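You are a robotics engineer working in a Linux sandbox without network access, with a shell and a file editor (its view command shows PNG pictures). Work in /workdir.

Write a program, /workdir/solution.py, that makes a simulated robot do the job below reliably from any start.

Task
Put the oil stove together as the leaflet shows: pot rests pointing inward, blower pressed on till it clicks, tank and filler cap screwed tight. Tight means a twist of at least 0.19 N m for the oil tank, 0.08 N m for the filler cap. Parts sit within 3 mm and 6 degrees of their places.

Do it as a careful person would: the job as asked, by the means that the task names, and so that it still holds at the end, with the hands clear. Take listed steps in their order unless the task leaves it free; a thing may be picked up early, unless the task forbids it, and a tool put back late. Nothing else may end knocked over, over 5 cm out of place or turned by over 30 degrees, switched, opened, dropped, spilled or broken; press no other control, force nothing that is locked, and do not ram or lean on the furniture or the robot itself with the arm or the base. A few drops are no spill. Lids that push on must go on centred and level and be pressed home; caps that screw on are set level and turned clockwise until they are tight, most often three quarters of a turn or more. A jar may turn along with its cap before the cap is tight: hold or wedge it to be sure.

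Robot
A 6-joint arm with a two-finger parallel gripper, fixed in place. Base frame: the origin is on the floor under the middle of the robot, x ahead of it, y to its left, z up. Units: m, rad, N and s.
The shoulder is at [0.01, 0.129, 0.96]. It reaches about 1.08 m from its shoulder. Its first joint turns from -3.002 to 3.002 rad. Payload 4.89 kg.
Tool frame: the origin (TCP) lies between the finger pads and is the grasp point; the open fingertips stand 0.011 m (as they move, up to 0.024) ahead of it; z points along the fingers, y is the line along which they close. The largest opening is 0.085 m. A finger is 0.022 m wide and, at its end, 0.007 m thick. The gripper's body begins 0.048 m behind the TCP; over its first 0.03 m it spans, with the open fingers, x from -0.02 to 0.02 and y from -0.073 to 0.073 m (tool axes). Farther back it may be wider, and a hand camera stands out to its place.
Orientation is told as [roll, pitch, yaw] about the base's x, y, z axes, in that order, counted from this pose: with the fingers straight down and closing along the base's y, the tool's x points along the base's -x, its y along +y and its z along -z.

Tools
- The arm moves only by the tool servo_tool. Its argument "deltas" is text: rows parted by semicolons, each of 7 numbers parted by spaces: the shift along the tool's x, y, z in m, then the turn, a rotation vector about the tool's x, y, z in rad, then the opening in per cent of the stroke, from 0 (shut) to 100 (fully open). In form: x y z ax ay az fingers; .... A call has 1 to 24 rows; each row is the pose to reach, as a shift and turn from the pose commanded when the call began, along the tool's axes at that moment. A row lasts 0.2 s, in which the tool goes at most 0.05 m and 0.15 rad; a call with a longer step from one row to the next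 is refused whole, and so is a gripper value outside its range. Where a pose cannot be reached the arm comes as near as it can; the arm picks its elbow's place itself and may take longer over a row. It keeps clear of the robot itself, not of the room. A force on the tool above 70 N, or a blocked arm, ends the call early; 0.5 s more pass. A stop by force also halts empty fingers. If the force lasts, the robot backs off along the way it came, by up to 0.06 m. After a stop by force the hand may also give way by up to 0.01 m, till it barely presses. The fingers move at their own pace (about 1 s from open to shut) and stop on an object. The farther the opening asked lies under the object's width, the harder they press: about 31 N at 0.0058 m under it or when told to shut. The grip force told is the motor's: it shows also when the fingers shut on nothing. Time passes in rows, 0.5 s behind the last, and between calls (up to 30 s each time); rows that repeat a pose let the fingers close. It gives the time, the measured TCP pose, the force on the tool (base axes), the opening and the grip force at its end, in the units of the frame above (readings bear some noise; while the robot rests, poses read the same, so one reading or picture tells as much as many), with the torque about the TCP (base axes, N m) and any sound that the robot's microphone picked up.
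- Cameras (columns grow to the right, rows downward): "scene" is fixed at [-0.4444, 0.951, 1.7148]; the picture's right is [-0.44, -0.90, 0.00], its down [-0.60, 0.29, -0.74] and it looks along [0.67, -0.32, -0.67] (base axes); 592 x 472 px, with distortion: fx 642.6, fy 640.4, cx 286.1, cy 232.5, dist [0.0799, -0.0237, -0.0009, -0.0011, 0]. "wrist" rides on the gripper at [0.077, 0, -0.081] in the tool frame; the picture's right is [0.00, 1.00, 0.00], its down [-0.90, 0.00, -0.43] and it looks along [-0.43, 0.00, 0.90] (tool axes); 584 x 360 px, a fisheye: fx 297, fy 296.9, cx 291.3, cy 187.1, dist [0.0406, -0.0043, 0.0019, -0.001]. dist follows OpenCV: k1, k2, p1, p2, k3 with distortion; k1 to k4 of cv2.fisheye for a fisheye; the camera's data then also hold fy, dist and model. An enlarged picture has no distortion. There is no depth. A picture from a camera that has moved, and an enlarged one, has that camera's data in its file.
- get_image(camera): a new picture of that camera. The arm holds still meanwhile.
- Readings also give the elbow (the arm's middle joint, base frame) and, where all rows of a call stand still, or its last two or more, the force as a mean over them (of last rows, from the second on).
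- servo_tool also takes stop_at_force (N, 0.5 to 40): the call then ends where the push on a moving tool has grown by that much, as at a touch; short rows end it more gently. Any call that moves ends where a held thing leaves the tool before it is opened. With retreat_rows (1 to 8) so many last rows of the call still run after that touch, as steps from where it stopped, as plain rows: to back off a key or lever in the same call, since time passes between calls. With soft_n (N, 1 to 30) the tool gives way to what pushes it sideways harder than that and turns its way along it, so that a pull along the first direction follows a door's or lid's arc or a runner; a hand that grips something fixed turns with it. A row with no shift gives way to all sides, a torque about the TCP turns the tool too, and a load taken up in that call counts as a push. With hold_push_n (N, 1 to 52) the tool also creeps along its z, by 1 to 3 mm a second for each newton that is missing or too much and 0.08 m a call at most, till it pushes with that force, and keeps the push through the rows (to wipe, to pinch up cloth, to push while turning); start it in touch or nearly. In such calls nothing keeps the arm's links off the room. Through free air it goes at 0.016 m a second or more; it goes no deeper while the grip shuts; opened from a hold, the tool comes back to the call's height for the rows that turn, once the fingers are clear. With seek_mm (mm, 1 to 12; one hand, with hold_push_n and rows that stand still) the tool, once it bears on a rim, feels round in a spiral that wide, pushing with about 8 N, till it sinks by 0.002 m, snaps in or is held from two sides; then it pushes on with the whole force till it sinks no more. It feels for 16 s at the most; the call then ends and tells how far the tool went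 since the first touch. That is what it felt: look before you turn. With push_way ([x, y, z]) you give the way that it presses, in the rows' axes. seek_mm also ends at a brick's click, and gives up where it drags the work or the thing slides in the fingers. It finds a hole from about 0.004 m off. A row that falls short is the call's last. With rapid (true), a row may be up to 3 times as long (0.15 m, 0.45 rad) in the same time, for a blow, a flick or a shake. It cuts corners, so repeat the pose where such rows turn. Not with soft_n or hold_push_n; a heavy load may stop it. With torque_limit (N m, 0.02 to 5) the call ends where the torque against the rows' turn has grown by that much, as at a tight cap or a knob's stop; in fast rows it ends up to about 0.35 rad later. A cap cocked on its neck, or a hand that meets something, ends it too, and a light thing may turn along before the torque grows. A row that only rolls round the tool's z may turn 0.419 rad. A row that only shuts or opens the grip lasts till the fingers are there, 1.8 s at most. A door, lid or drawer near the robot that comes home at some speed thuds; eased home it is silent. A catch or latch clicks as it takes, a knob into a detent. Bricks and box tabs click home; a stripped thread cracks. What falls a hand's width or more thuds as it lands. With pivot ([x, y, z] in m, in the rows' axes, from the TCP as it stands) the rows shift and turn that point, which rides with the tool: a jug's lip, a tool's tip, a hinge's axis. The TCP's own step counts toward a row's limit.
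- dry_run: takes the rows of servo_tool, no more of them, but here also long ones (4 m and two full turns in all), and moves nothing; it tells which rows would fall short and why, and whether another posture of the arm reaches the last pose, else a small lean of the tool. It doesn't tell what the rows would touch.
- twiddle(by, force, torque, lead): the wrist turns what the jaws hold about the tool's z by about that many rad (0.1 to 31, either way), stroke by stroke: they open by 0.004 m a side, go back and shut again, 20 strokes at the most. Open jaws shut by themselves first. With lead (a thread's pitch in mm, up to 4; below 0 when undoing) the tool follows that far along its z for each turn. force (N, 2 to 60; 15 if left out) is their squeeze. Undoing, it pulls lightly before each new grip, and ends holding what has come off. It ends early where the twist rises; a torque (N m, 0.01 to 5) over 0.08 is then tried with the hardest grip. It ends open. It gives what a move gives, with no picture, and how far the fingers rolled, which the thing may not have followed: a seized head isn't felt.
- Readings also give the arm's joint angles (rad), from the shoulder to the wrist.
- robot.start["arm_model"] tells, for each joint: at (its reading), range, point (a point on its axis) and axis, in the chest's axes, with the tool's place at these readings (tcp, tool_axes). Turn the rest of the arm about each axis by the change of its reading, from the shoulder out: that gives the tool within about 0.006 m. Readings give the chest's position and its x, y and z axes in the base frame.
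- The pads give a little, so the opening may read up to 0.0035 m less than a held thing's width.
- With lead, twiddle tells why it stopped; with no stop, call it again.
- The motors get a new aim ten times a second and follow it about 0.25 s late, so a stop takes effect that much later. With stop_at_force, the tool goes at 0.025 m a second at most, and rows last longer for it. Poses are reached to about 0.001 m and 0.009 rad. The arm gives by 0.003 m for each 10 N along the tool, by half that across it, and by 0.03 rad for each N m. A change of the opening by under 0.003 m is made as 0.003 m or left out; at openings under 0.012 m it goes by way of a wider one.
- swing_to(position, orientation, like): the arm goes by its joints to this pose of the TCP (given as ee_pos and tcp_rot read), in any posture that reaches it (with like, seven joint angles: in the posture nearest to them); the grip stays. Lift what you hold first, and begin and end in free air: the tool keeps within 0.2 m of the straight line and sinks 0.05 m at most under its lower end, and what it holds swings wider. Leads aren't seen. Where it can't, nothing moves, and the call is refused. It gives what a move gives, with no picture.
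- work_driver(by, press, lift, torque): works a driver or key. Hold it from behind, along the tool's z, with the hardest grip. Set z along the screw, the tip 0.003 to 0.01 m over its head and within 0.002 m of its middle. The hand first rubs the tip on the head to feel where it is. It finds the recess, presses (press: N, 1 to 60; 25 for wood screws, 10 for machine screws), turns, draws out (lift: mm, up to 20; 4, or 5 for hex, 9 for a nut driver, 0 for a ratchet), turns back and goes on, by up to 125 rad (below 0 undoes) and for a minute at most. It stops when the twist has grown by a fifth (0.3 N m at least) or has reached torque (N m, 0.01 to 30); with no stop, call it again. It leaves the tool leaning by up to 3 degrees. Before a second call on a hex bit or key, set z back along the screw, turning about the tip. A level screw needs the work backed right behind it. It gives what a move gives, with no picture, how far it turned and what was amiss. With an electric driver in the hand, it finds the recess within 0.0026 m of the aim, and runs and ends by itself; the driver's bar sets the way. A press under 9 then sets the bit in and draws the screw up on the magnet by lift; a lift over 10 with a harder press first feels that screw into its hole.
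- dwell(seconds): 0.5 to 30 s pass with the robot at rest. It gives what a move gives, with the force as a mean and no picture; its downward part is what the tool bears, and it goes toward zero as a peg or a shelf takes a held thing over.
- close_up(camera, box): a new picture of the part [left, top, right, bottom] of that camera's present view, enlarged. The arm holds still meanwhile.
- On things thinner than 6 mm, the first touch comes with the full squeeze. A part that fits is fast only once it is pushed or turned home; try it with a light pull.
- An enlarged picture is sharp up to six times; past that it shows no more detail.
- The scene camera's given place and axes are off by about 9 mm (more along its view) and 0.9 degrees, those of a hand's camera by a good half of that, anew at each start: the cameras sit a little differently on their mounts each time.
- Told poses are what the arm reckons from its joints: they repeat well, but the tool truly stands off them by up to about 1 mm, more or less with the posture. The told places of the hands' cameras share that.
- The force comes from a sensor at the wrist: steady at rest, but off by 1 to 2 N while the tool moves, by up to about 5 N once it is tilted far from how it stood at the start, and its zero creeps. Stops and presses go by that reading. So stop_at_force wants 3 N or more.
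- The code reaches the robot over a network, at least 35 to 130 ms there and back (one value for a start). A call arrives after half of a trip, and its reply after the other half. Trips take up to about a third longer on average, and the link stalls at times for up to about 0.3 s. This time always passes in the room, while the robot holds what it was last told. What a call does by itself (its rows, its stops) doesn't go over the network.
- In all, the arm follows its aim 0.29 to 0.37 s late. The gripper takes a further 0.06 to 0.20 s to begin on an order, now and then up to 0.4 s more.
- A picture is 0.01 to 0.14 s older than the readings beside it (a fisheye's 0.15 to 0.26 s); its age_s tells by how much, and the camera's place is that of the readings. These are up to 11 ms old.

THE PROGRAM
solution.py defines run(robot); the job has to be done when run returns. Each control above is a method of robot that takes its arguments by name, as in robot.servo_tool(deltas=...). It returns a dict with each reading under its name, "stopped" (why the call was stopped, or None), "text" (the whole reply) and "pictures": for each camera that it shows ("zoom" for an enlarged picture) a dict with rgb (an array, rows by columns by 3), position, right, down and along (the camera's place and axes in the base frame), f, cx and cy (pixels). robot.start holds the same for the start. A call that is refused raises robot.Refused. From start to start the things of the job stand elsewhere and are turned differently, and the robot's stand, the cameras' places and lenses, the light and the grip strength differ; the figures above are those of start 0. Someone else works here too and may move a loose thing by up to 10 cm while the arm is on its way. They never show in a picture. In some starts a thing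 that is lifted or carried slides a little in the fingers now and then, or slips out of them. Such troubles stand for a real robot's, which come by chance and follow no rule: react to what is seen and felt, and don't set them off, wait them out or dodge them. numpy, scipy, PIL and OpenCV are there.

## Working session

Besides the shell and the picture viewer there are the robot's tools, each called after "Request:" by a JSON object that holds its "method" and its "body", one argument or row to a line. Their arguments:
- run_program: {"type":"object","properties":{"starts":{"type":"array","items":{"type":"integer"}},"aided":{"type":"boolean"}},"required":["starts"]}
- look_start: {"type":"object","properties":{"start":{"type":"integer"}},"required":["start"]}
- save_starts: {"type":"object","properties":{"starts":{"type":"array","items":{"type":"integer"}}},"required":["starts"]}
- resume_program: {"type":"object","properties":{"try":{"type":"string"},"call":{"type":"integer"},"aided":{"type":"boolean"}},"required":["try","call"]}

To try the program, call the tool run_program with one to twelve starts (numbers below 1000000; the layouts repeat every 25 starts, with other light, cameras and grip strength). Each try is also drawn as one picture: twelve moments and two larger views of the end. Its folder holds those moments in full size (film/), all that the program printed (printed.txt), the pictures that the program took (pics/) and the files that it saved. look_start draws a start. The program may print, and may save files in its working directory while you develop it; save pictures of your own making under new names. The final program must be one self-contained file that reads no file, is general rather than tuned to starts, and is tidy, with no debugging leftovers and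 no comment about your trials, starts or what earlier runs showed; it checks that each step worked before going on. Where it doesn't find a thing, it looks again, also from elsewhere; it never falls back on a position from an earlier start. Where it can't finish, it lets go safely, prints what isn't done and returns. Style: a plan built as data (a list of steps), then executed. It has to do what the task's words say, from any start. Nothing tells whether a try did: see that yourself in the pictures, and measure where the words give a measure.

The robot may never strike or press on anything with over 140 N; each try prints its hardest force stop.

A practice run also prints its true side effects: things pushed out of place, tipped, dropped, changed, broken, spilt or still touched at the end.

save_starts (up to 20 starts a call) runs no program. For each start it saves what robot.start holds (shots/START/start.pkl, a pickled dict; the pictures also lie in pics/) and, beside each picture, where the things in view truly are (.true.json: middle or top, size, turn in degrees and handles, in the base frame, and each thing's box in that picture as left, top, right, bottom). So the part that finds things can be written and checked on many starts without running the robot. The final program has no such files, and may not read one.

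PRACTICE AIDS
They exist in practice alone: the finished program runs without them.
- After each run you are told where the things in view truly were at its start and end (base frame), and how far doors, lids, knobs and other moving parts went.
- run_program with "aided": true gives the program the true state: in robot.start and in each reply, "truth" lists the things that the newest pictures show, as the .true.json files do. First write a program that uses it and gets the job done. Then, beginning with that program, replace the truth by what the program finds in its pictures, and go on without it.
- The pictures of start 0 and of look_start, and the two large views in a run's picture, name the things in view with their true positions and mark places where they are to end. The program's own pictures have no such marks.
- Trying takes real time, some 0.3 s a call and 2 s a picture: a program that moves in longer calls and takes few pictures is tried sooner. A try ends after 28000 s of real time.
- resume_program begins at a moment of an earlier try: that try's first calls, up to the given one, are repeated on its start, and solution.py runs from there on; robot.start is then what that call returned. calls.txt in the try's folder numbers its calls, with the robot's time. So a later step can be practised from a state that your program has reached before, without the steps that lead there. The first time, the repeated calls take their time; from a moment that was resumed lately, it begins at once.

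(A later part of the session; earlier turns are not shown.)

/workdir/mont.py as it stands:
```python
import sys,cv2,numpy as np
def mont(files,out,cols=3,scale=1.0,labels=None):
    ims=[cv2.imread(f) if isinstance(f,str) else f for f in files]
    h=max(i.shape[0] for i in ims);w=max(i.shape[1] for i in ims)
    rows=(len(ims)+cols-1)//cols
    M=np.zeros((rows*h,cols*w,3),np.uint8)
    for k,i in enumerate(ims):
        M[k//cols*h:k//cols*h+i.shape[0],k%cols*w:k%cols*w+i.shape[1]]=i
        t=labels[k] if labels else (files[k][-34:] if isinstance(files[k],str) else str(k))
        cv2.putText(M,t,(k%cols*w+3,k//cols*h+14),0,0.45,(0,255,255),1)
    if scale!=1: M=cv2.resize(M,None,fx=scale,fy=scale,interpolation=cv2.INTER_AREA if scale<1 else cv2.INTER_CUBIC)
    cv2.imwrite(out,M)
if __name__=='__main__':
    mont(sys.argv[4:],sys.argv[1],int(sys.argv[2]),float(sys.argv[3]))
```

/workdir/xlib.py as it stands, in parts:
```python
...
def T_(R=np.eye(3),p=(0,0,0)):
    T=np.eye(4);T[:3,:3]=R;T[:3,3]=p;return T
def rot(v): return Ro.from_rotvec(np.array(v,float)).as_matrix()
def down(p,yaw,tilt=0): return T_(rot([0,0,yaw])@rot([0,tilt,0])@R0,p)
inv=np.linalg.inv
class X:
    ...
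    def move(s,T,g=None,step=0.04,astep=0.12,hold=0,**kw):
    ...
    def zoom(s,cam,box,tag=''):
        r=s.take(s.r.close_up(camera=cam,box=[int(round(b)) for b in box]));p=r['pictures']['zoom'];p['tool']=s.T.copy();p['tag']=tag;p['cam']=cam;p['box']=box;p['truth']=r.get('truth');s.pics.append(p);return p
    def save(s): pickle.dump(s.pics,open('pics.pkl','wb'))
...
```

View /workdir/v/a.png

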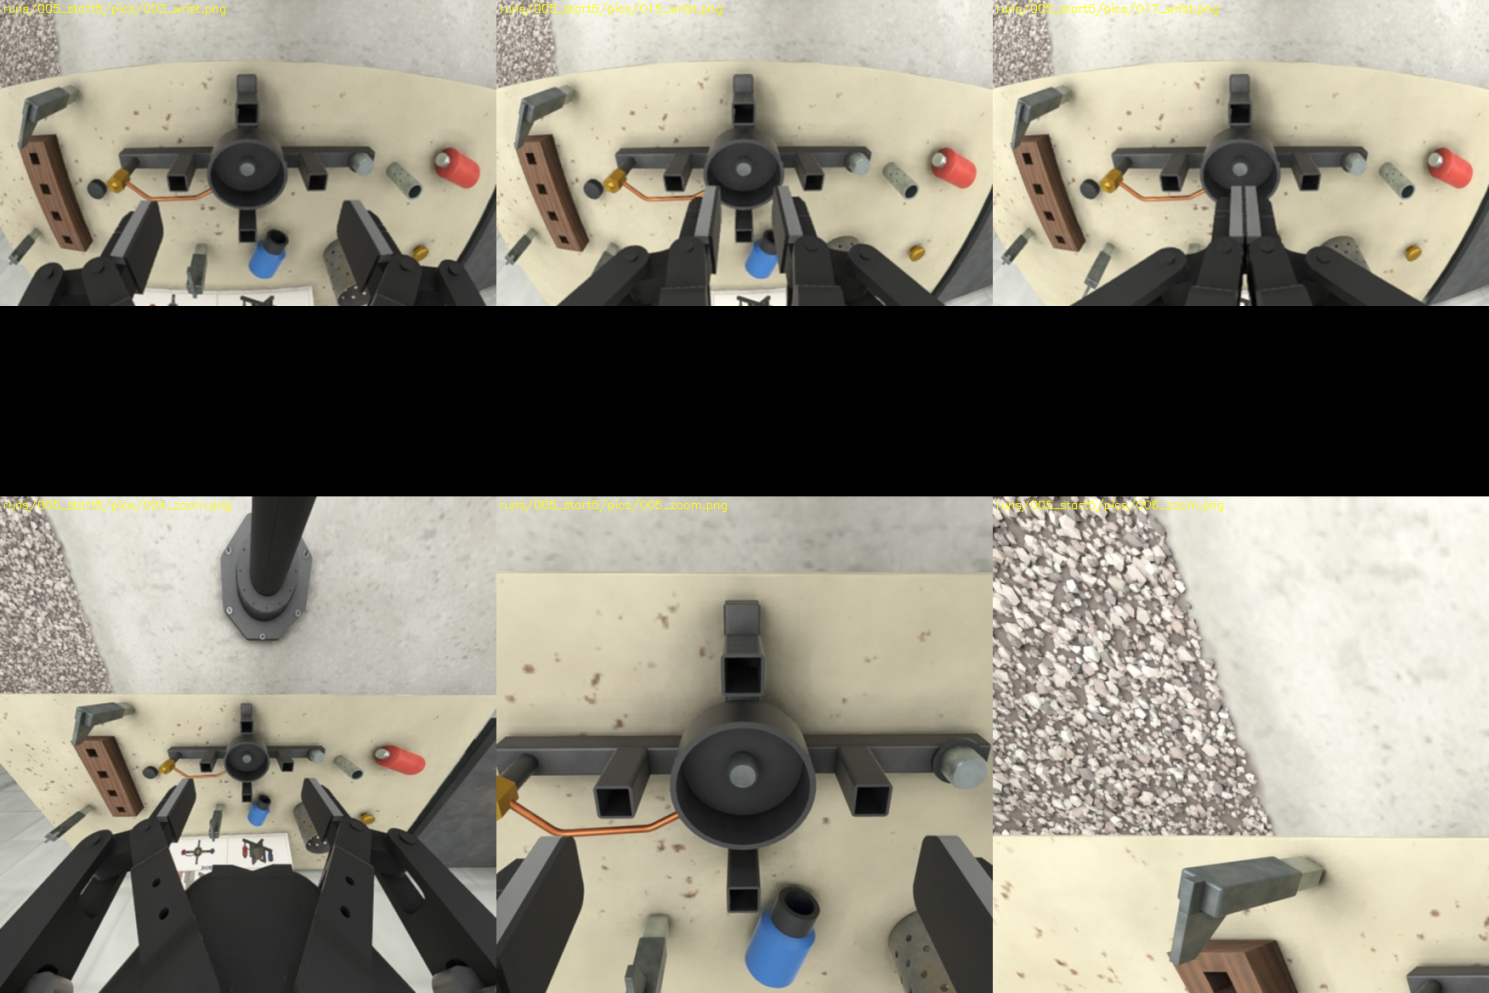

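```bash
cd /workdir; python3 - <<'E'
import json,pickle,numpy as np
np.set_printoptions(precision=3,suppress=True,linewidth=200)
allr={}
for s in range(25):
    d=json.load(open(f'/workdir/shots/{s}/pics/000_scene.true.json'))['things']
    out=[]
    for t in d:
        r=np.hypot(t['centre'][0]-0.06,t['centre'][1]); az=np.degrees(np.arctan2(t['centre'][1],t['centre'][0]-0.06))
        allr.setdefault(t['name'],[]).append(r)
        if r>0.89: out.append('%s %.2f(%d)'%(t['name'].split()[-1],r,(t['yaw']-az+180)%360-180))
    b=d[0];y=np.radians(b['yaw']);u=np.array([np.cos(y),np.sin(y)]);c=np.array(b['centre'][:2])-[0.06,0]
    P=[t for t in d[1:] if t['name']!='pot rest block']
    dm=min((np.hypot(*(np.array(a['centre'][:2])-c2['centre'][:2])),a['name'][-5:],c2['name'][-5:]) for a in P for c2 in P if a is not c2)
    print(s,'valve %.2f spigot %.2f'%(np.hypot(*(c+.17*u)),np.hypot(*(c-.17*u))),'min %.3f %s %s'%dm,out)
for k,v in allr.items(): print(k,'%.2f %.2f'%(min(v),max(v)))
E
cat xlib.py > solution.py; cat >> solution.py <<'E'
def project(p,P):
    d=np.atleast_2d(P)-p['position'];x=d@p['right'];y=d@p['down'];z=d@p['along']
    if p.get('model')=='fisheye':
        r=np.hypot(x,y);th=np.arctan2(r,z);k=p['dist'];td=th*(1+k[0]*th**2+k[1]*th**4+k[2]*th**6+k[3]*th**8)
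        return np.c_[p['f']*x*td/r+p['cx'],p['fy']*y*td/r+p['cy']]
    return np.c_[p['f']*x/z+p['cx'],p['f']*y/z+p['cy']]
def run(robot):
    x=X(robot)
    tr=list(x.truth)
    w0=robot.start['pictures']['wrist'];C=inv(x.T)@T_(np.c_[w0['right'],w0['down'],w0['along']],w0['position'])
    def zoomat(c,rad,tag):
        c=np.array(c);W=x.T@C;p=dict(w0,position=W[:3,3],right=W[:3,0],down=W[:3,1],along=W[:3,2])
        uv=project(p,c)[0];h=297*rad/np.linalg.norm(c-W[:3,3])
        x.zoom('wrist',[max(0,uv[0]-h),max(0,uv[1]-h),min(584,uv[0]+h),min(360,uv[1]+h)],tag)
    def view(c,yaw,tilt,d):
        T=down([0,0,0],yaw,-tilt);W=T@C
        T[:3,3]=np.array(c)-d*W[:3,2]-W[:3,3];return T
    b=np.array(tr[0]['centre'])
    for yaw,tilt,d in ((0,0,.3),(0.8,0,.3),(1.6,-0.2,.3),(-0.8,0.3,.3),(-1.6,0,.3),(0,-0.35,.3),(0,0.6,0.36),(0.6,0.7,0.36)):
        x.move(view(b,yaw,tilt,d),hold=3)
        zoomat(b,0.2,'base');zoomat(b+[0,0,0.01],0.11,'base');zoomat(b+[0,0.165,0],0.04,'spigot');zoomat(b+[0,-0.165,0.035],0.04,'valve')
    for i,rad in ((1,.05),(10,.03),(9,.065),(8,.06),(5,.075),(2,.035),(3,0.08)):
        t=tr[i];c=t['centre']
        x.move(down([*x.cmd[:2,3],1.0],0))
        x.move(down([c[0]-0.05,c[1],1.0],0))
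        for yaw,tilt,d in ((0,0,.27),(0.9,0.3,.3),(-0.9,0.3,.3),(0,0.75,.33)):
            if i in (2,3,8): yaw*=0.6
            x.move(view(c,yaw,tilt,d),hold=3)
            zoomat(c,rad,t['name'])
    x.save()
E
```

```text
0 valve 0.71 spigot 0.74 min 0.115  rest r cap ['sleeve 1.02(137)', 'tank 0.90(69)']
1 valve 0.79 spigot 0.81 min 0.071  rest r cap ['head 0.91(-101)', 'sleeve 1.04(-58)', 'rest 1.04(90)', 'rest 0.92(104)']
2 valve 0.89 spigot 0.55 min 0.082  rest r cap ['rest 0.93(-76)', 'tank 0.94(-3)']
3 valve 0.75 spigot 0.72 min 0.107  head  tank ['sleeve 0.93(79)', 'rest 0.94(-155)', 'cap 0.90(-172)']
4 valve 0.73 spigot 0.71 min 0.126  head lower ['riser 0.95(-108)', 'rest 0.89(-96)', 'rest 0.96(-136)']
5 valve 0.62 spigot 0.56 min 0.122  tank riser ['rest 0.94(-17)']
6 valve 0.71 spigot 0.72 min 0.131  head leeve ['head 0.94(164)', 'rest 0.89(-7)', 'blower 0.90(-128)']
7 valve 0.70 spigot 0.85 min 0.091  head riser ['riser 0.92(158)', 'sleeve 0.95(37)', 'tank 0.90(53)']
8 valve 0.60 spigot 0.94 min 0.104  head lower ['sleeve 0.90(-122)', 'tank 1.00(120)', 'cap 0.94(28)']
9 valve 0.71 spigot 0.66 min 0.103 lower riser []
10 valve 0.60 spigot 0.77 min 0.097  head leeve ['sleeve 0.94(136)']
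11 valve 0.87 spigot 0.85 min 0.072  rest  rest ['sleeve 0.92(61)', 'rest 1.06(32)']
12 valve 0.71 spigot 0.80 min 0.110 leeve riser ['tank 1.07(40)']
13 valve 0.77 spigot 0.79 min 0.113  rest r cap ['riser 0.89(64)', 'sleeve 1.02(-90)', 'rest 0.90(174)', 'blower 0.95(114)']
14 valve 0.85 spigot 0.52 min 0.063  rest r cap ['riser 0.93(-70)']
15 valve 0.82 spigot 0.79 min 0.139 leeve riser ['riser 0.99(-5)', 'sleeve 0.96(-124)', 'rest 0.96(82)']
16 valve 0.69 spigot 0.69 min 0.079  head r cap ['rest 0.93(78)']
17 valve 0.49 spigot 0.73 min 0.113  head lower ['riser 0.93(-178)']
18 valve 0.94 spigot 0.60 min 0.073  rest r cap ['riser 0.91(5)', 'sleeve 0.90(-66)']
19 valve 0.89 spigot 0.56 min 0.097  head  tank ['rest 0.99(-29)']
20 valve 0.77 spigot 0.45 min 0.107  rest  rest []
21 valve 0.79 spigot 0.78 min 0.139  rest  rest ['head 0.97(-2)', 'rest 0.94(-26)']
22 valve 0.72 spigot 0.74 min 0.075  rest  rest ['riser 0.93(98)', 'sleeve 1.04(-166)', 'rest 0.89(0)', 'rest 0.90(156)']
23 valve 0.76 spigot 0.68 min 0.078  rest r cap ['rest 0.93(75)']
24 valve 0.84 spigot 0.51 min 0.074  rest  rest []
stove base 0.56 0.84
air riser 0.54 0.99
brass burner head 0.50 0.97
flame sleeve 0.72 1.04
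pot rest 0.43 1.06
battery blower 0.57 0.95
oil tank 0.52 1.07
filler cap 0.50 0.94
pot rest block 0.56 0.84
```

Request:
{"method": "run_program", "body": {
  "starts": [5],
  "aided": true
}}

```text
start 5: the program ran to its end; ended at 162 s after 110 calls; force stops 0; side effects: none; picture: runs/006_start5/film.png
truly, at the start (base frame, m): stove base middle [0.615, -0.1, 0.791], turned -90.0 degrees; air riser middle [0.646, 0.15, 0.775], turned -110.0 degrees; brass burner head middle [0.854, 0.292, 0.753], turned -76.0 degrees; flame sleeve middle [0.834, 0.097, 0.794], turned 23.0 degrees; pot rest middle [0.841, -0.38, 0.795], turned 143.0 degrees; pot rest middle [0.529, -0.38, 0.795], turned 146.0 degrees; pot rest middle [0.787, -0.184, 0.795], turned 1.0 degrees; pot rest middle [0.801, -0.576, 0.795], turned -55.0 degrees; battery blower middle [0.799, -0.06, 0.767], turned -17.0 degrees; oil tank middle [0.628, 0.271, 0.768], turned -109.0 degrees; filler cap middle [0.68, -0.362, 0.747], turned -10.0 degrees; pot rest block middle [0.697, -0.46, 0.758], turned 0.0 degrees
truly, at the end (base frame, m): stove base middle [0.615, -0.1, 0.791], turned -90.0 degrees; air riser middle [0.646, 0.15, 0.775], turned -110.0 degrees; brass burner head middle [0.854, 0.292, 0.753], turned -76.0 degrees; flame sleeve middle [0.834, 0.097, 0.794], turned 23.0 degrees; pot rest middle [0.841, -0.38, 0.795], turned 143.0 degrees; pot rest middle [0.529, -0.38, 0.795], turned 146.0 degrees; pot rest middle [0.787, -0.184, 0.795], turned 1.0 degrees; pot rest middle [0.801, -0.576, 0.795], turned -55.0 degrees; battery blower middle [0.799, -0.06, 0.767], turned -17.0 degrees; oil tank middle [0.628, 0.271, 0.768], turned -109.0 degrees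; filler cap middle [0.68, -0.362, 0.747], turned -10.0 degrees
```

```bash
cd /workdir; rm -f v/*.png; cp runs/006_start5/pics.pkl meas.pkl; python3 - <<'E'
import pickle,cv2
from mont import mont
P=pickle.load(open('meas.pkl','rb'))
print(len(P))
im=lambda i:cv2.resize(P[i]['rgb'][...,::-1],(380,380),interpolation=cv2.INTER_AREA)
ids=[25,26,27,29,1,32,35,36,39,43,47,44,48,51,49,55,52,59,56,28]
mont([im(i) for i in ids],'v/a.png',5,1,[f"{i} {P[i]['tag']}" for i in ids])
E
```

```text
60
```

View /workdir/v/a.png

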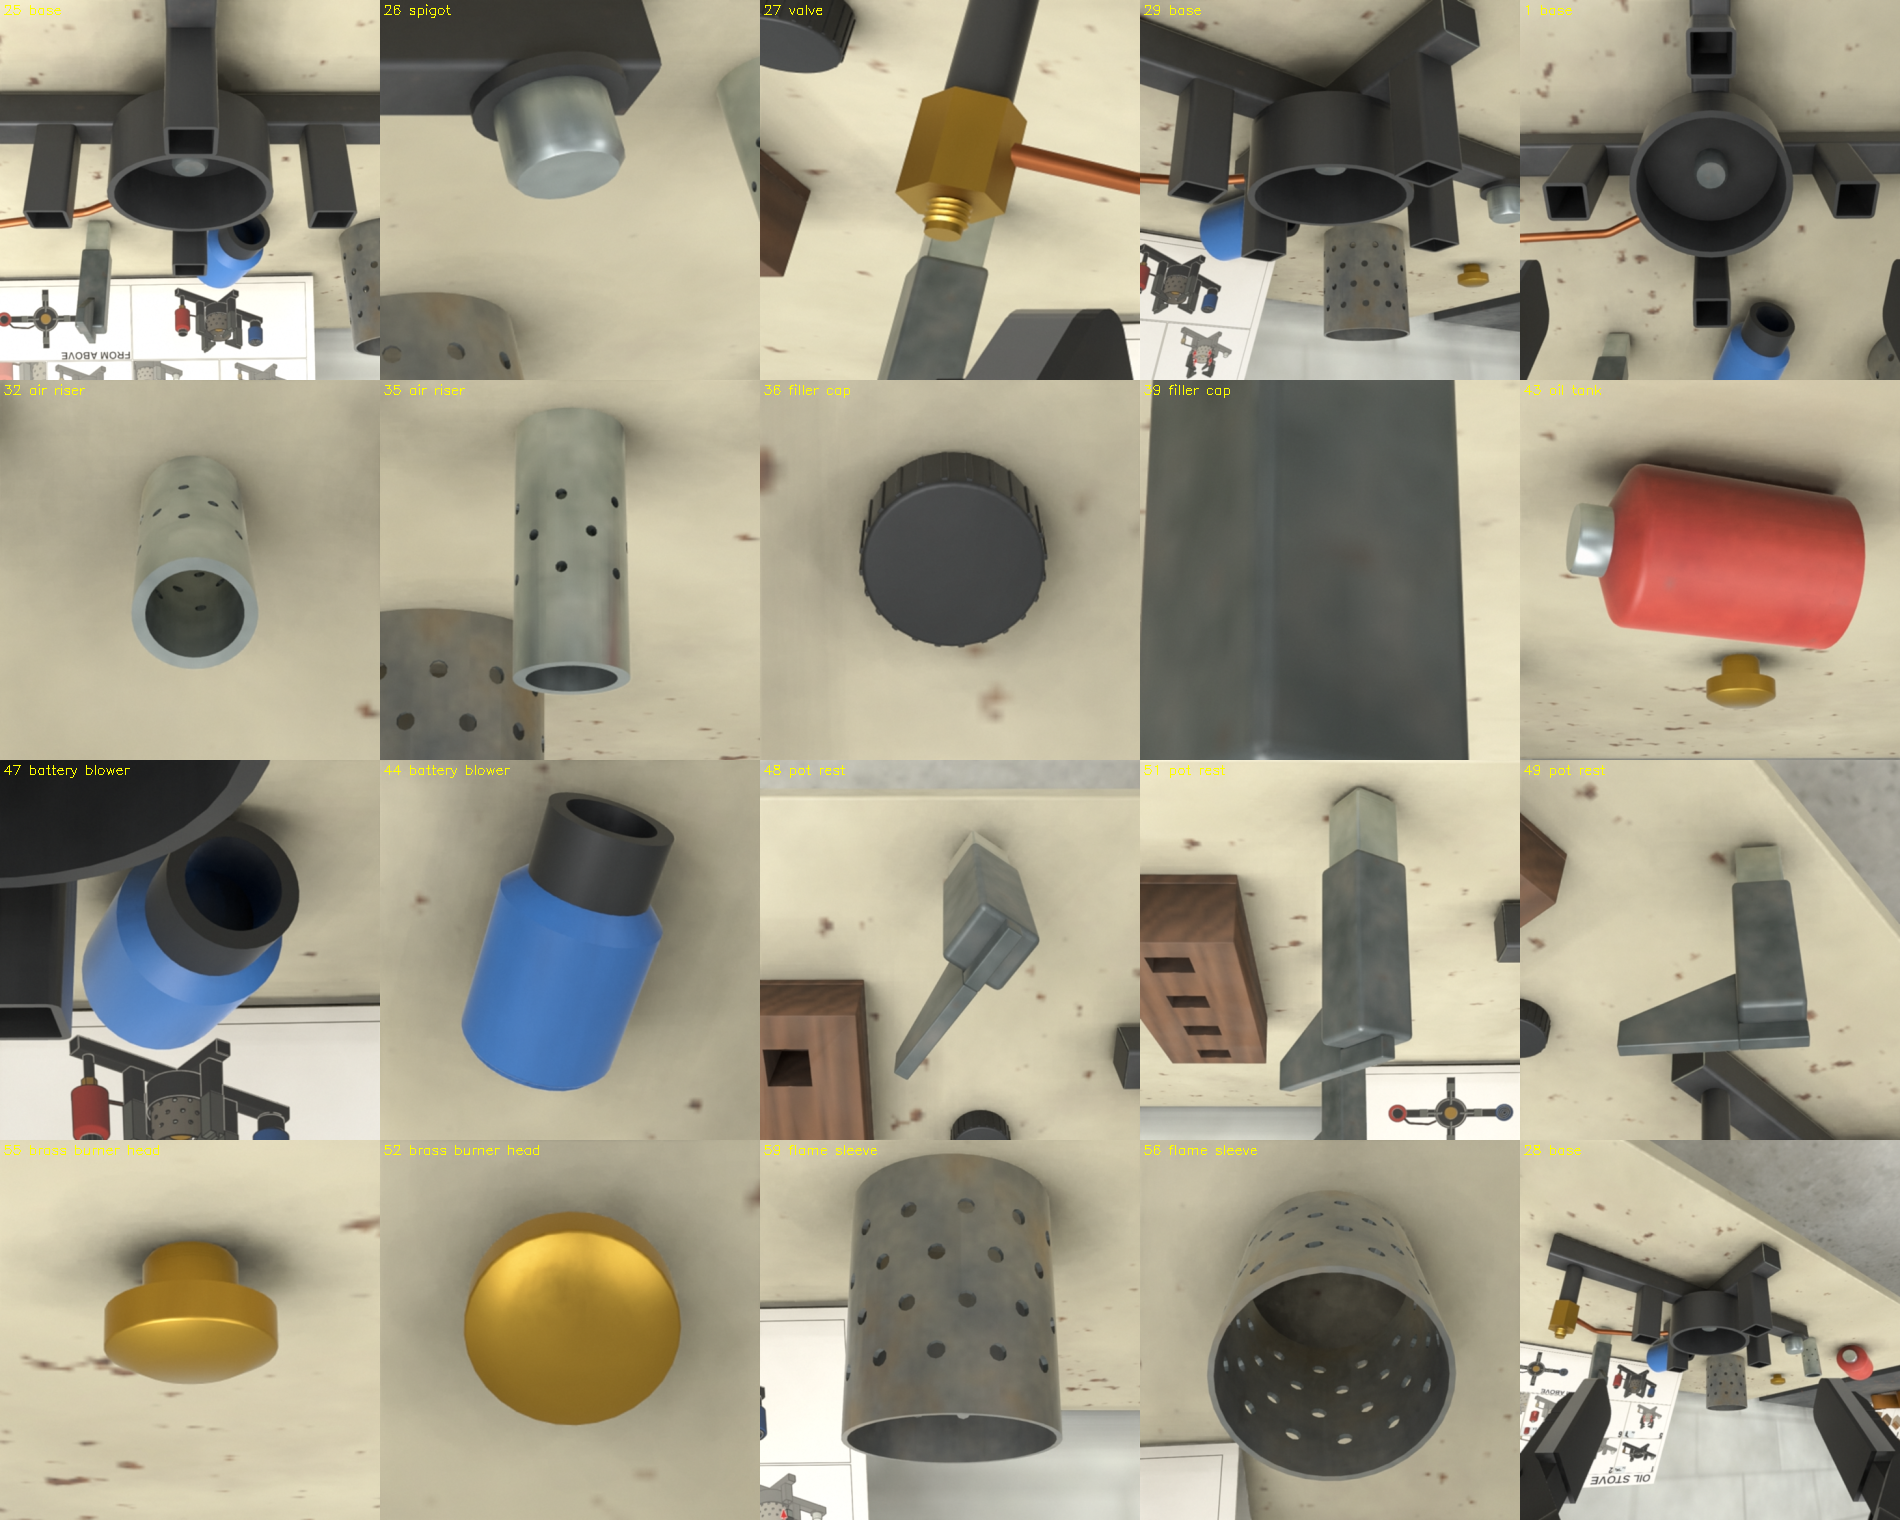

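```bash
cd /workdir; cat > meas.py <<'E'
import numpy as np, cv2, pickle
from scipy.spatial.transform import Rotation as Ro
from scipy.ndimage import map_coordinates
from xlib import *
from mont import mont
def circle(n=48,ph=0): a=np.arange(n)*2*np.pi/n+ph; return np.c_[np.cos(a),np.sin(a)]
def rect(a,b,r=0):
    if r==0: return np.array([[a,b],[-a,b],[-a,-b],[a,-b]],float)
    return np.array([[sx*(a-r)+r*np.cos(t),sy*(b-r)+r*np.sin(t)] for k,(sx,sy) in enumerate([(1,1),(-1,1),(-1,-1),(1,-1)]) for t in k*np.pi/2+np.array([0,.5,1])*np.pi/2])
def loft(sec,prof,T=np.eye(4)):
    R=np.array([np.c_[sec*s,np.full(len(sec),z)] for s,z in prof]);return R@T[:3,:3].T+T[:3,3]
def lathe(prof,x=0,y=0): return loft(circle(),prof,T_(p=(x,y,0)))
def prism(sec,z0,z1,T=np.eye(4)):
    c=sec.mean(0);return loft(sec-c,[(0,z0),(1,z0),(1,z1),(0,z1)],T@T_(p=(*c,0)))
class Shape:
    def __init__(s,lofts,spacing=1.5):
        s.V=np.vstack([l.reshape(-1,3) for l in lofts]);Q=[];E=[];o=0;fo=0
        for l in lofts:
            P,K,_=l.shape;idx=o+np.arange(P*K).reshape(P,K);nx=np.roll(idx,-1,1)
            Q.append(np.stack([idx[:-1],nx[:-1],nx[1:],idx[1:]],-1).reshape(-1,4))
            f=fo+np.arange((P-1)*K).reshape(P-1,K)
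            E.append(np.stack([idx[:-1],idx[1:],f,np.roll(f,1,1)],-1).reshape(-1,4))
            E.append(np.stack([idx[:-1],nx[:-1],f,np.roll(f,1,0)],-1).reshape(-1,4))
            o+=P*K;fo+=(P-1)*K
        s.Q=np.vstack(Q);E=np.vstack(E);q=s.V[s.Q];n=np.cross(q[:,2]-q[:,0],q[:,3]-q[:,1]);s.N=n/np.linalg.norm(n,axis=1)[:,None]
        L=np.linalg.norm(s.V[E[:,0]]-s.V[E[:,1]],axis=1);dot=(s.N[E[:,2]]*s.N[E[:,3]]).sum(1)
        k=(L>1e-6)&(dot<0.99999);E=E[k];L=L[k];dot=dot[k];m=np.maximum(1,np.round(L/spacing).astype(int))
        s.E=np.repeat(E,m,0);s.t=np.concatenate([(np.arange(i)+.5)/i for i in m]);s.sharp=np.repeat(dot<0.64,m)
    def pts(s,V=None,i=slice(None)):
        V=s.V if V is None else V;a=V[s.E[i,0]];b=V[s.E[i,1]];return a+(b-a)*s.t[i,None],b-a
    def visible(s,eye):
        P,_=s.pts();v=eye-P;f1=(s.N[s.E[:,2]]*v).sum(1)>0;f2=(s.N[s.E[:,3]]*v).sum(1)>0
        i=np.flatnonzero((f1!=f2)|(s.sharp&f1))
        q=s.V[s.Q];q=q[((eye-q[:,0])*s.N).sum(1)>0];N=s.N[((eye-s.V[s.Q][:,0])*s.N).sum(1)>0]
        d=P[i]-eye;q=q-eye;ok=np.ones((len(i),len(q)),bool)
        for k in range(4): ok&=d@np.cross(q[:,k],q[:,(k+1)%4]).T<=1e-9
        t=(q[:,0]*N).sum(1)/np.minimum(d@N.T,-1e-12);ok&=t<1-1.0/np.linalg.norm(d,axis=1)[:,None]
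        return i[~ok.any(1)]
X90=T_(rot([np.pi/2,0,0]));Y90=T_(rot([0,np.pi/2,0]))
def m_base(d):
    h=d['bar'];L=[prism(rect(h/2,h/2,d['fil']),-d['lx'],d['lx'],T_(p=(0,0,h/2))@Y90),prism(rect(h/2,h/2,d['fil']),-d['ly'],d['ly'],T_(p=(0,0,h/2))@X90)]
    L.append(lathe([(0,h),(d['bo'],h),(d['bo'],d['bt']),(d['bi'],d['bt']),(d['bi'],d['bf']),(d['pr'],d['bf']),(d['pr'],d['pt']-d['pc']),(d['pr']-d['pc'],d['pt']),(0,d['pt'])]))
    for x,y in ((1,0),(0,1),(-1,0),(0,-1)):
        k=d['si']/d['so'];L.append(loft(rect(d['so'],d['so'],1.5),[(0,h),(1,h),(1,d['st']),(k,d['st']),(k,h+1),(0,h+1)],T_(p=(x*d['sr'],y*d['sr'],0))))
    L.append(lathe([(0,h),(d['fr'],h),(d['fr'],d['ft']),(d['gr'],d['ft']),(d['gr'],d['gt']-d['gc']),(d['gr']-d['gd'],d['gt']),(0,d['gt'])],-d['gx']))
    L.append(lathe([(0,h),(d['vr'],h),(d['vr'],d['v0']),(0,d['v0'])],d['vx']))
    L.append(prism(circle(6,d['vph']*np.pi/180)*d['hr'],d['v0'],d['v1'],T_(p=(d['vx'],0,0))))
    L.append(lathe([(0,d['v1']),(d['tr'],d['v1']),(d['tr'],d['v2']),(0,d['v2'])],d['vx']))
    return L
def m_riser(d): return [lathe([(d['ri'],0),(d['ro'],0),(d['ro'],d['h']),(d['ri'],d['h']),(d['ri'],0)])]
def m_cap(d): return [lathe([(0,0),(d['r'],0),(d['r'],d['h']),(0,d['h'])])]
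def m_head(d): return [lathe([(0,0),(d['s']-1,0),(d['s'],1),(d['s'],d['z1']),(d['r'],d['z1']),(d['r'],d['z2']),(d['r']*.7,d['z3']),(d['r']*.35,d['h']-.5),(0,d['h'])])]
def m_tank(d): return [lathe([(0,0),(d['r'],0),(d['r'],d['z1']),(d['r2'],d['z2']),(d['n'],d['z2']),(d['n'],d['h']),(0,d['h'])])]
def m_blower(d): return [lathe([(0,d['z1']),(d['ri'],d['z1']),(d['ri'],0),(d['ro'],0),(d['ro'],d['z1']),(d['r'],d['z2']),(d['r'],d['z3']),(d['r3'],d['h']),(0,d['h'])])]
def m_rest(d):
    a=d['a'];return [prism(rect(d['t'],d['t']),0,d['z1']),prism(rect(a,a,d['fil']),d['z1'],d['z2']),
      prism(np.array([[a,d['z3']],[d['l'],d['z4']],[d['l'],d['h']],[a,d['h']]]),-d['w'],d['w'],X90),prism(np.array([[-d['b'],d['z2']],[a,d['z2']],[a,d['h']],[-d['b'],d['h']]]),-d['w'],d['w'],X90)]
M={'base':(m_base,dict(bar=25,fil=2,lx=190,ly=115,bo=50,bi=46,bt=70,bf=29,pr=10.5,pt=42,pc=1.5,so=12.5,si=10.7,st=80,sr=85,fr=20,ft=29,gr=15,gt=52,gc=3,gd=2,gx=165,vx=165,vr=8,v0=68,v1=95,v2=103,hr=12.5,vph=0,tr=4.5)),
'air riser':(m_riser,dict(ri=11.5,ro=15,h=70)),'flame sleeve':(m_riser,dict(ri=42.5,ro=45,h=108)),'filler cap':(m_cap,dict(r=16.5,h=15)),
'brass burner head':(m_head,dict(s=11,z1=13,r=20,z2=22,z3=25,h=27)),'oil tank':(m_tank,dict(r=28,z1=76,r2=16,z2=83,n=12,h=94)),
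'battery blower':(m_blower,dict(ri=15,ro=20,z1=24,z2=31,r=27,z3=81,r3=24,h=84)),'pot rest':(m_rest,dict(a=12.5,t=10,fil=2,z1=28,z2=104,z3=82,z4=100,l=55.5,h=110,w=3,b=12.5))}
def pose6(v): return T_(rot(np.array(v[3:])/200),v[:3])
def cam(p,c):
    W=T_(np.c_[p['right'],p['down'],p['along']],p['position']*1000);u,_,vt=np.linalg.svd(W[:3,:3]);W[:3,:3]=u@vt
    return W@pose6(c)
def proj(p,A,P): q=P@A[:3,:3].T+A[:3,3];return q[:,:2]/q[:,2:]*p['f']+[p['cx']+OFF[0],p['cy']+OFF[0]]
OFF=[0.]
def prep(p):
    if 'L' not in p: p['L']=cv2.GaussianBlur(np.sqrt(p['rgb'].astype(np.float32)+5),(0,0),0.8)
    return p['L']
def search(p,uv,n,w):
    r=np.arange(-int(2*w)-2,int(2*w)+3);t=n[:,::-1]*[1,-1];S=0
    for k in (-2,0,2):
        g=(uv[:,None]+n[:,None]*r[None,:,None]+k*t[:,None]).astype(np.float32);S=S+cv2.remap(prep(p),g[...,0],g[...,1],cv2.INTER_LINEAR,borderMode=cv2.BORDER_REPLICATE)/3
    G=np.linalg.norm(S[:,2:]-S[:,:-2],axis=2);r=r[1:-1]
    pk=(G[:,1:-1]>=G[:,:-2])&(G[:,1:-1]>G[:,2:]);sc=pk*G[:,1:-1]/(G[:,1:-1]+0.6)*np.exp(-.5*(r[1:-1]/w)**2)
    j=sc.argmax(1)+1;i=np.arange(len(j));a,b,c=G[i,j-1],G[i,j],G[i,j+1]
    return r[j]+np.clip(.5*(a-c)/np.minimum(a-2*b+c,-1e-6),-.5,.5),np.clip((b-.15)/.6,0,1)*(sc.max(1)>0)
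def fit(name,pics,T0,c,free_cam,lying=False,fixed=(),sched=(4,3,2,2,1.5,1,1,.7,.5,.5,.4,.4)):
    fn,d=M[name];keys=[k for k in d if k not in fixed];c=np.array(c,float);T=T0.copy()
    for it,w in enumerate(sched):
        sh=Shape(fn(d));J=[];R=[];W=[];usedim=it>=2
        Vs=[np.vstack([l.reshape(-1,3) for l in fn({**d,k:d[k]+.01})]) for k in keys]
        for p in pics:
            A=inv(cam(p,c))@T;i=sh.visible(inv(A)[:3,3]);P,D=sh.pts(None,i);uv=proj(p,A,P)
            ok=(uv>8).all(1)&(uv<575).all(1);i,P,D,uv=i[ok],P[ok],D[ok],uv[ok]
            if len(i)<5: continue
            t=proj(p,A,P+D*1e-3)-uv;t/=np.linalg.norm(t,axis=1)[:,None];n=t[:,::-1]*[1,-1];mm=A[2,3]/p['f']
            off,wt=search(p,uv,n,max(1.5,w/mm));cols=[]
            for k in range(6):
                e=np.eye(6)[k]*.01;Tk=T_(p=T[:3,3])@pose6(e)@T_(T[:3,:3]);cols.append(proj(p,inv(cam(p,c))@Tk,P))
            for k in range(6): cols.append(proj(p,inv(cam(p,c+np.eye(6)[k]*.01))@T,P))
            for V in Vs: cols.append(proj(p,A,sh.pts(V,i)[0]))
            J.append(np.array([((q-uv)*n).sum(1)/.01*mm for q in cols]).T);R.append(off*mm);W.append(wt);p['dbg']=(uv,uv+n*off[:,None],wt)
        J=np.vstack(J);R=np.concatenate(R);W=np.concatenate(W)
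        lam=np.r_[[.1,.1,.1 if free_cam or lying else 1e6],[1e6 if not lying else .1]*2,.1,[.1 if free_cam else 1e8]*6,[1 if usedim else 1e8]*len(keys)]
        x=np.zeros(J.shape[1])
        for _ in range(6):
            ww=W/(1+((R-J@x)/(w*.5))**2);x=np.linalg.solve(J.T@(J*ww[:,None])+np.diag(lam),J.T@(ww*R))
        T=T_(p=T[:3,3])@pose6(x[:6])@T_(T[:3,:3]);c=c+x[6:12]
        for k,dx in zip(keys,x[12:]): d[k]+=dx
    print(name,'pos',T[:3,3].round(2),'axis',T[:3,2].round(4),'yaw %.2f'%np.degrees(np.arctan2(T[1,0],T[0,0])),'cam',c.round(2),'med %.3f'%np.median(abs(R[W>.5])));print('  ',{k:round(float(v),2) for k,v in d.items()})
    return T,c
def draw(p):
    im=p['rgb'][...,::-1].copy();uv,q,w=p['dbg']
    for a,b,ww in zip(uv,q,w): cv2.circle(im,tuple(np.round(a*16).astype(int)),14,(0,255,0) if np.linalg.norm(a-b)<1.2 and ww>.2 else (0,0,255),-1,cv2.LINE_AA,4)
    return im
if __name__=='__main__':
    P=pickle.load(open('meas.pkl','rb'))
    B=[p for p in P if p['tag'] in('base','spigot','valve')]
    T=T_(rot([0,0,-np.pi/2]),(615,-100,740))
    T,c=fit('base',[p for p in B if p['tag']=='base'],T,np.zeros(6),True,fixed=M['base'][1].keys(),sched=(8,6,5,4,3,3))
    T,c=fit('base',B,T,c,True,fixed=('fil',),sched=(4,4,4,3,3,3,2,2,1.5,1,1,.7,.5,.5,.4,.4))
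    pickle.dump((T,c,M['base'][1]),open('base_fit.pkl','wb'))
    mont([draw(B[i]) for i in (0,25,26,27,28,13)],'v/a.png',3)
E
rm -f v/a.png; time python3 meas.py
```

```text
base pos [614.59 -99.28 741.63] axis [ 0. -0.  1.] yaw -89.68 cam [-1.6  -0.63  0.98 -2.66  1.34  0.31] med 0.764
   {'bar': 25.0, 'fil': 2.0, 'lx': 190.0, 'ly': 115.0, 'bo': 50.0, 'bi': 46.0, 'bt': 70.0, 'bf': 29.0, 'pr': 10.5, 'pt': 42.0, 'pc': 1.5, 'so': 12.5, 'si': 10.7, 'st': 80.0, 'sr': 85.0, 'fr': 20.0, 'ft': 29.0, 'gr': 15.0, 'gt': 52.0, 'gc': 3.0, 'gd': 2.0, 'gx': 165.0, 'vx': 165.0, 'vr': 8.0, 'v0': 68.0, 'v1': 95.0, 'v2': 103.0, 'hr': 12.5, 'vph': 0.0, 'tr': 4.5}
base pos [614.67 -99.31 740.88] axis [ 0. -0.  1.] yaw -89.58 cam [-1.81  2.78  2.88 -0.5   1.46  0.04] med 0.269
   {'bar': 24.84, 'fil': 2.0, 'lx': 189.7, 'ly': 114.75, 'bo': 49.81, 'bi': 45.43, 'bt': 70.1, 'bf': 30.25, 'pr': 9.31, 'pt': 50.12, 'pc': -0.05, 'so': 12.06, 'si': 10.19, 'st': 85.26, 'sr': 83.73, 'fr': 18.77, 'ft': 29.68, 'gr': 14.03, 'gt': 50.21, 'gc': 3.73, 'gd': 2.0, 'gx': 164.47, 'vx': 164.52, 'vr': 7.71, 'v0': 68.05, 'v1': 92.96, 'v2': 101.07, 'hr': 11.96, 'vph': -30.08, 'tr': 3.93}
real	0m28.178s
user	0m54.137s
sys	0m0.799s
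```

View /workdir/v/a.png

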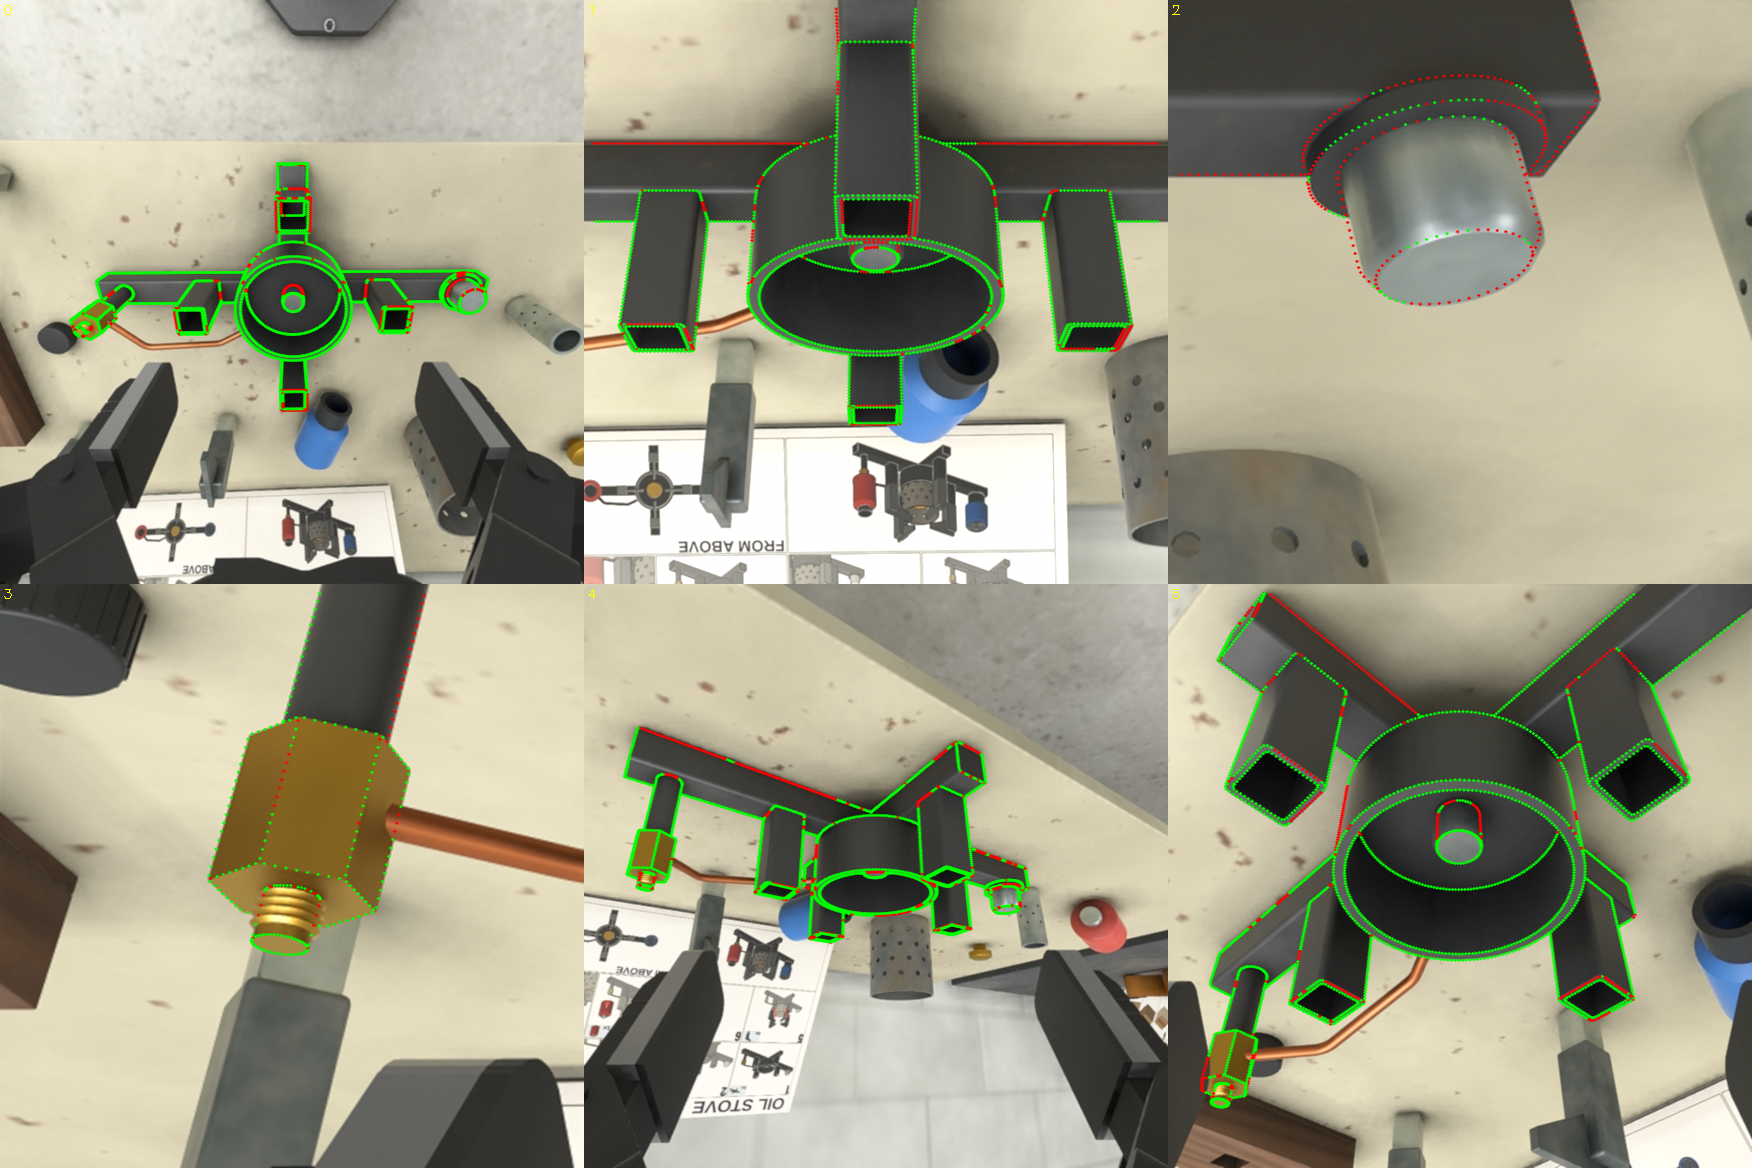

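```bash
cd /workdir; export OMP_NUM_THREADS=1; python3 - <<'E'
import re
s=open('meas.py').read()
s=s.replace("    return W@pose6(c)\n","    return T_(p=p.get('dv',np.zeros(3)))@W@pose6(c)\n")
s=s.replace("            J.append(np.array(","""            for g in groups:
                for k in range(3): cols.append(proj(p,inv(T_(p=np.eye(3)[k]*.01*(g==key(p)))@cam(p,c))@T,P))
            J.append(np.array(""")
s=s.replace("    for it,w in enumerate(sched):","    key=lambda p:tuple(np.round(p['tool'][:3,3],4));groups=sorted({key(p) for p in pics})\n    for it,w in enumerate(sched):")
s=s.replace("[1 if usedim else 1e8]*len(keys)]","[1 if usedim else 1e8]*len(keys),[3]*3*len(groups)]")
s=s.replace("        for _ in range(6):\n","        x0=x.copy();x0[-3*len(groups):]=np.concatenate([next(p.get('dv',np.zeros(3)) for p in pics if key(p)==g) for g in groups])\n        for _ in range(6):\n")
s=s.replace("J.T@(ww*R))","J.T@(ww*R)-lam*x0)")
s=s.replace("        for k,dx in zip(keys,x[12:]): d[k]+=dx","        for k,dx in zip(keys,x[12:]): d[k]+=dx\n        for p in pics: p['dv']=p.get('dv',np.zeros(3))+x[12+len(keys):].reshape(-1,3)[groups.index(key(p))]")
s=s[:s.index("if __name__")]
open('meas.py','w').write(s)
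E
cat > m2.py <<'E'
from meas import *
import sys
P=pickle.load(open('meas.pkl','rb'))
T,c,d=pickle.load(open('base_fit.pkl','rb'))
B=[p for p in P if p['tag'] in('base','spigot','valve')]
OFF[0]=float(sys.argv[1])
M['base'][1].update(d);M['base'][1].update(vx=165,gx=165,vph=-30)
T,c=fit('base',B,T,c,True,fixed=('fil','vx','vph'),sched=(1,1,.7,.5,.5,.4,.4,.3))
print(np.array([p['dv'] for p in B[::4]]).round(2).tolist())
ims=[]
for name,pos,yaw,off in (('air riser',(646,150),0,0),('flame sleeve',(834,97),0,0),('filler cap',(680,-362),0,0),('brass burner head',(854,292),0,0),('pot rest',(529,-380),146,21.5),('oil tank',(628,271),-109,47),('battery blower',(799,-60),-17,42)):
    ps=[p for p in P if p['tag']==name]
    if name=='filler cap': ps=ps[:3]
    ly=name in('oil tank','battery blower')
    R=rot([0,0,np.radians(yaw)])
    T0=T_(R,(*pos,T[2,3]))@(T_(p=(-off,0,27.5))@Y90 if ly else T_(p=(-off,0,0)))
    fit(name,ps,T0,c,False,ly,fixed=('fil','h') if ly else ('fil',))
    ims+= [draw(ps[0]),draw(ps[-1])]
if OFF[0]: mont(ims,'v/a.png',5,0.62)
E
rm -f v/a.png; python3 m2.py 0 > o1.txt & python3 m2.py -0.5 > o2.txt; wait; head -3 o1.txt; echo; cat o2.txt
```

```text
base pos [614.65 -99.28 741.04] axis [ 0. -0.  1.] yaw -89.35 cam [-2.85  2.7   1.75 -0.58  2.12 -0.6 ] med 0.220
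   {'bar': 24.84, 'fil': 2.0, 'lx': 190.18, 'ly': 115.03, 'bo': 49.97, 'bi': 45.59, 'bt': 70.18, 'bf': 30.27, 'pr': 9.35, 'pt': 50.2, 'pc': -0.03, 'so': 12.13, 'si': 10.24, 'st': 85.37, 'sr': 84.02, 'fr': 18.87, 'ft': 29.36, 'gr': 14.05, 'gt': 50.3, 'gc': 3.62, 'gd': 1.98, 'gx': 165.13, 'vx': 165.0, 'vr': 7.83, 'v0': 68.15, 'v1': 93.15, 'v2': 101.31, 'hr': 11.98, 'vph': -30.0, 'tr': 3.94}
[[0.2, 0.11, -0.12], [0.14, 0.07, -0.12], [-0.13, 0.12, 0.08], [0.03, 0.09, 0.27], [0.06, 0.05, 0.09], [-0.31, 0.12, 0.0], [0.18, -0.4, -0.1], [-0.15, -0.17, -0.1]]

base pos [614.67 -99.25 741.26] axis [ 0. -0.  1.] yaw -89.33 cam [-2.99  2.56  1.96 -0.55  2.08 -0.67] med 0.203
   {'bar': 24.72, 'fil': 2.0, 'lx': 190.02, 'ly': 114.93, 'bo': 49.91, 'bi': 45.55, 'bt': 70.03, 'bf': 30.34, 'pr': 9.34, 'pt': 50.13, 'pc': -0.02, 'so': 12.1, 'si': 10.24, 'st': 85.11, 'sr': 83.95, 'fr': 18.9, 'ft': 29.03, 'gr': 14.05, 'gt': 49.98, 'gc': 3.5, 'gd': 1.99, 'gx': 164.96, 'vx': 165.0, 'vr': 7.75, 'v0': 67.87, 'v1': 92.91, 'v2': 100.99, 'hr': 11.97, 'vph': -30.0, 'tr': 3.92}
[[0.2, 0.12, -0.16], [0.17, 0.08, -0.17], [-0.11, 0.1, 0.07], [0.04, 0.09, 0.24], [0.07, 0.09, 0.12], [-0.34, 0.11, -0.05], [0.18, -0.38, -0.03], [-0.21, -0.2, -0.02]]
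air riser pos [645.08 151.   741.26] axis [0. 0. 1.] yaw -0.15 cam [-2.99  2.56  1.96 -0.55  2.08 -0.67] med 0.033
   {'ri': 11.7, 'ro': 14.98, 'h': 67.87}
flame sleeve pos [831.62  97.21 741.26] axis [0. 0. 1.] yaw 0.74 cam [-2.99  2.56  1.96 -0.55  2.08 -0.67] med 0.059
   {'ri': 41.97, 'ro': 44.34, 'h': 107.31}
filler cap pos [ 679.16 -361.75  741.26] axis [0. 0. 1.] yaw 0.08 cam [-2.99  2.56  1.96 -0.55  2.08 -0.67] med 0.111
   {'r': 17.2, 'h': 12.51}
brass burner head pos [853.22 292.17 741.26] axis [0. 0. 1.] yaw -0.04 cam [-2.99  2.56  1.96 -0.55  2.08 -0.67] med 0.066
   {'s': 12.11, 'z1': 11.54, 'r': 19.82, 'z2': 20.64, 'z3': 23.91, 'h': 26.99}
pot rest pos [ 546.65 -390.96  741.26] axis [0. 0. 1.] yaw 145.99 cam [-2.99  2.56  1.96 -0.55  2.08 -0.67] med 0.097
   {'a': 13.01, 't': 5.71, 'fil': 2.0, 'z1': 28.26, 'z2': 97.99, 'z3': 82.37, 'z4': 99.74, 'l': 55.41, 'h': 107.8, 'w': 2.86, 'b': 12.66}
oil tank pos [642.79 315.11 766.64] axis [-0.3294 -0.9442 -0.0034] yaw 31.15 cam [-2.99  2.56  1.96 -0.55  2.08 -0.67] med 0.059
   {'r': 27.98, 'z1': 75.44, 'r2': 12.83, 'z2': 83.03, 'n': 11.76, 'h': 94.0}
battery blower pos [758.39 -47.42 765.58] axis [ 0.9583 -0.2859 -0.0047] yaw 110.69 cam [-2.99  2.56  1.96 -0.55  2.08 -0.67] med 0.034
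   {'ri': 14.54, 'ro': 20.0, 'z1': 22.91, 'z2': 30.05, 'r': 27.0, 'z3': 81.45, 'r3': 25.53, 'h': 84.0}
```

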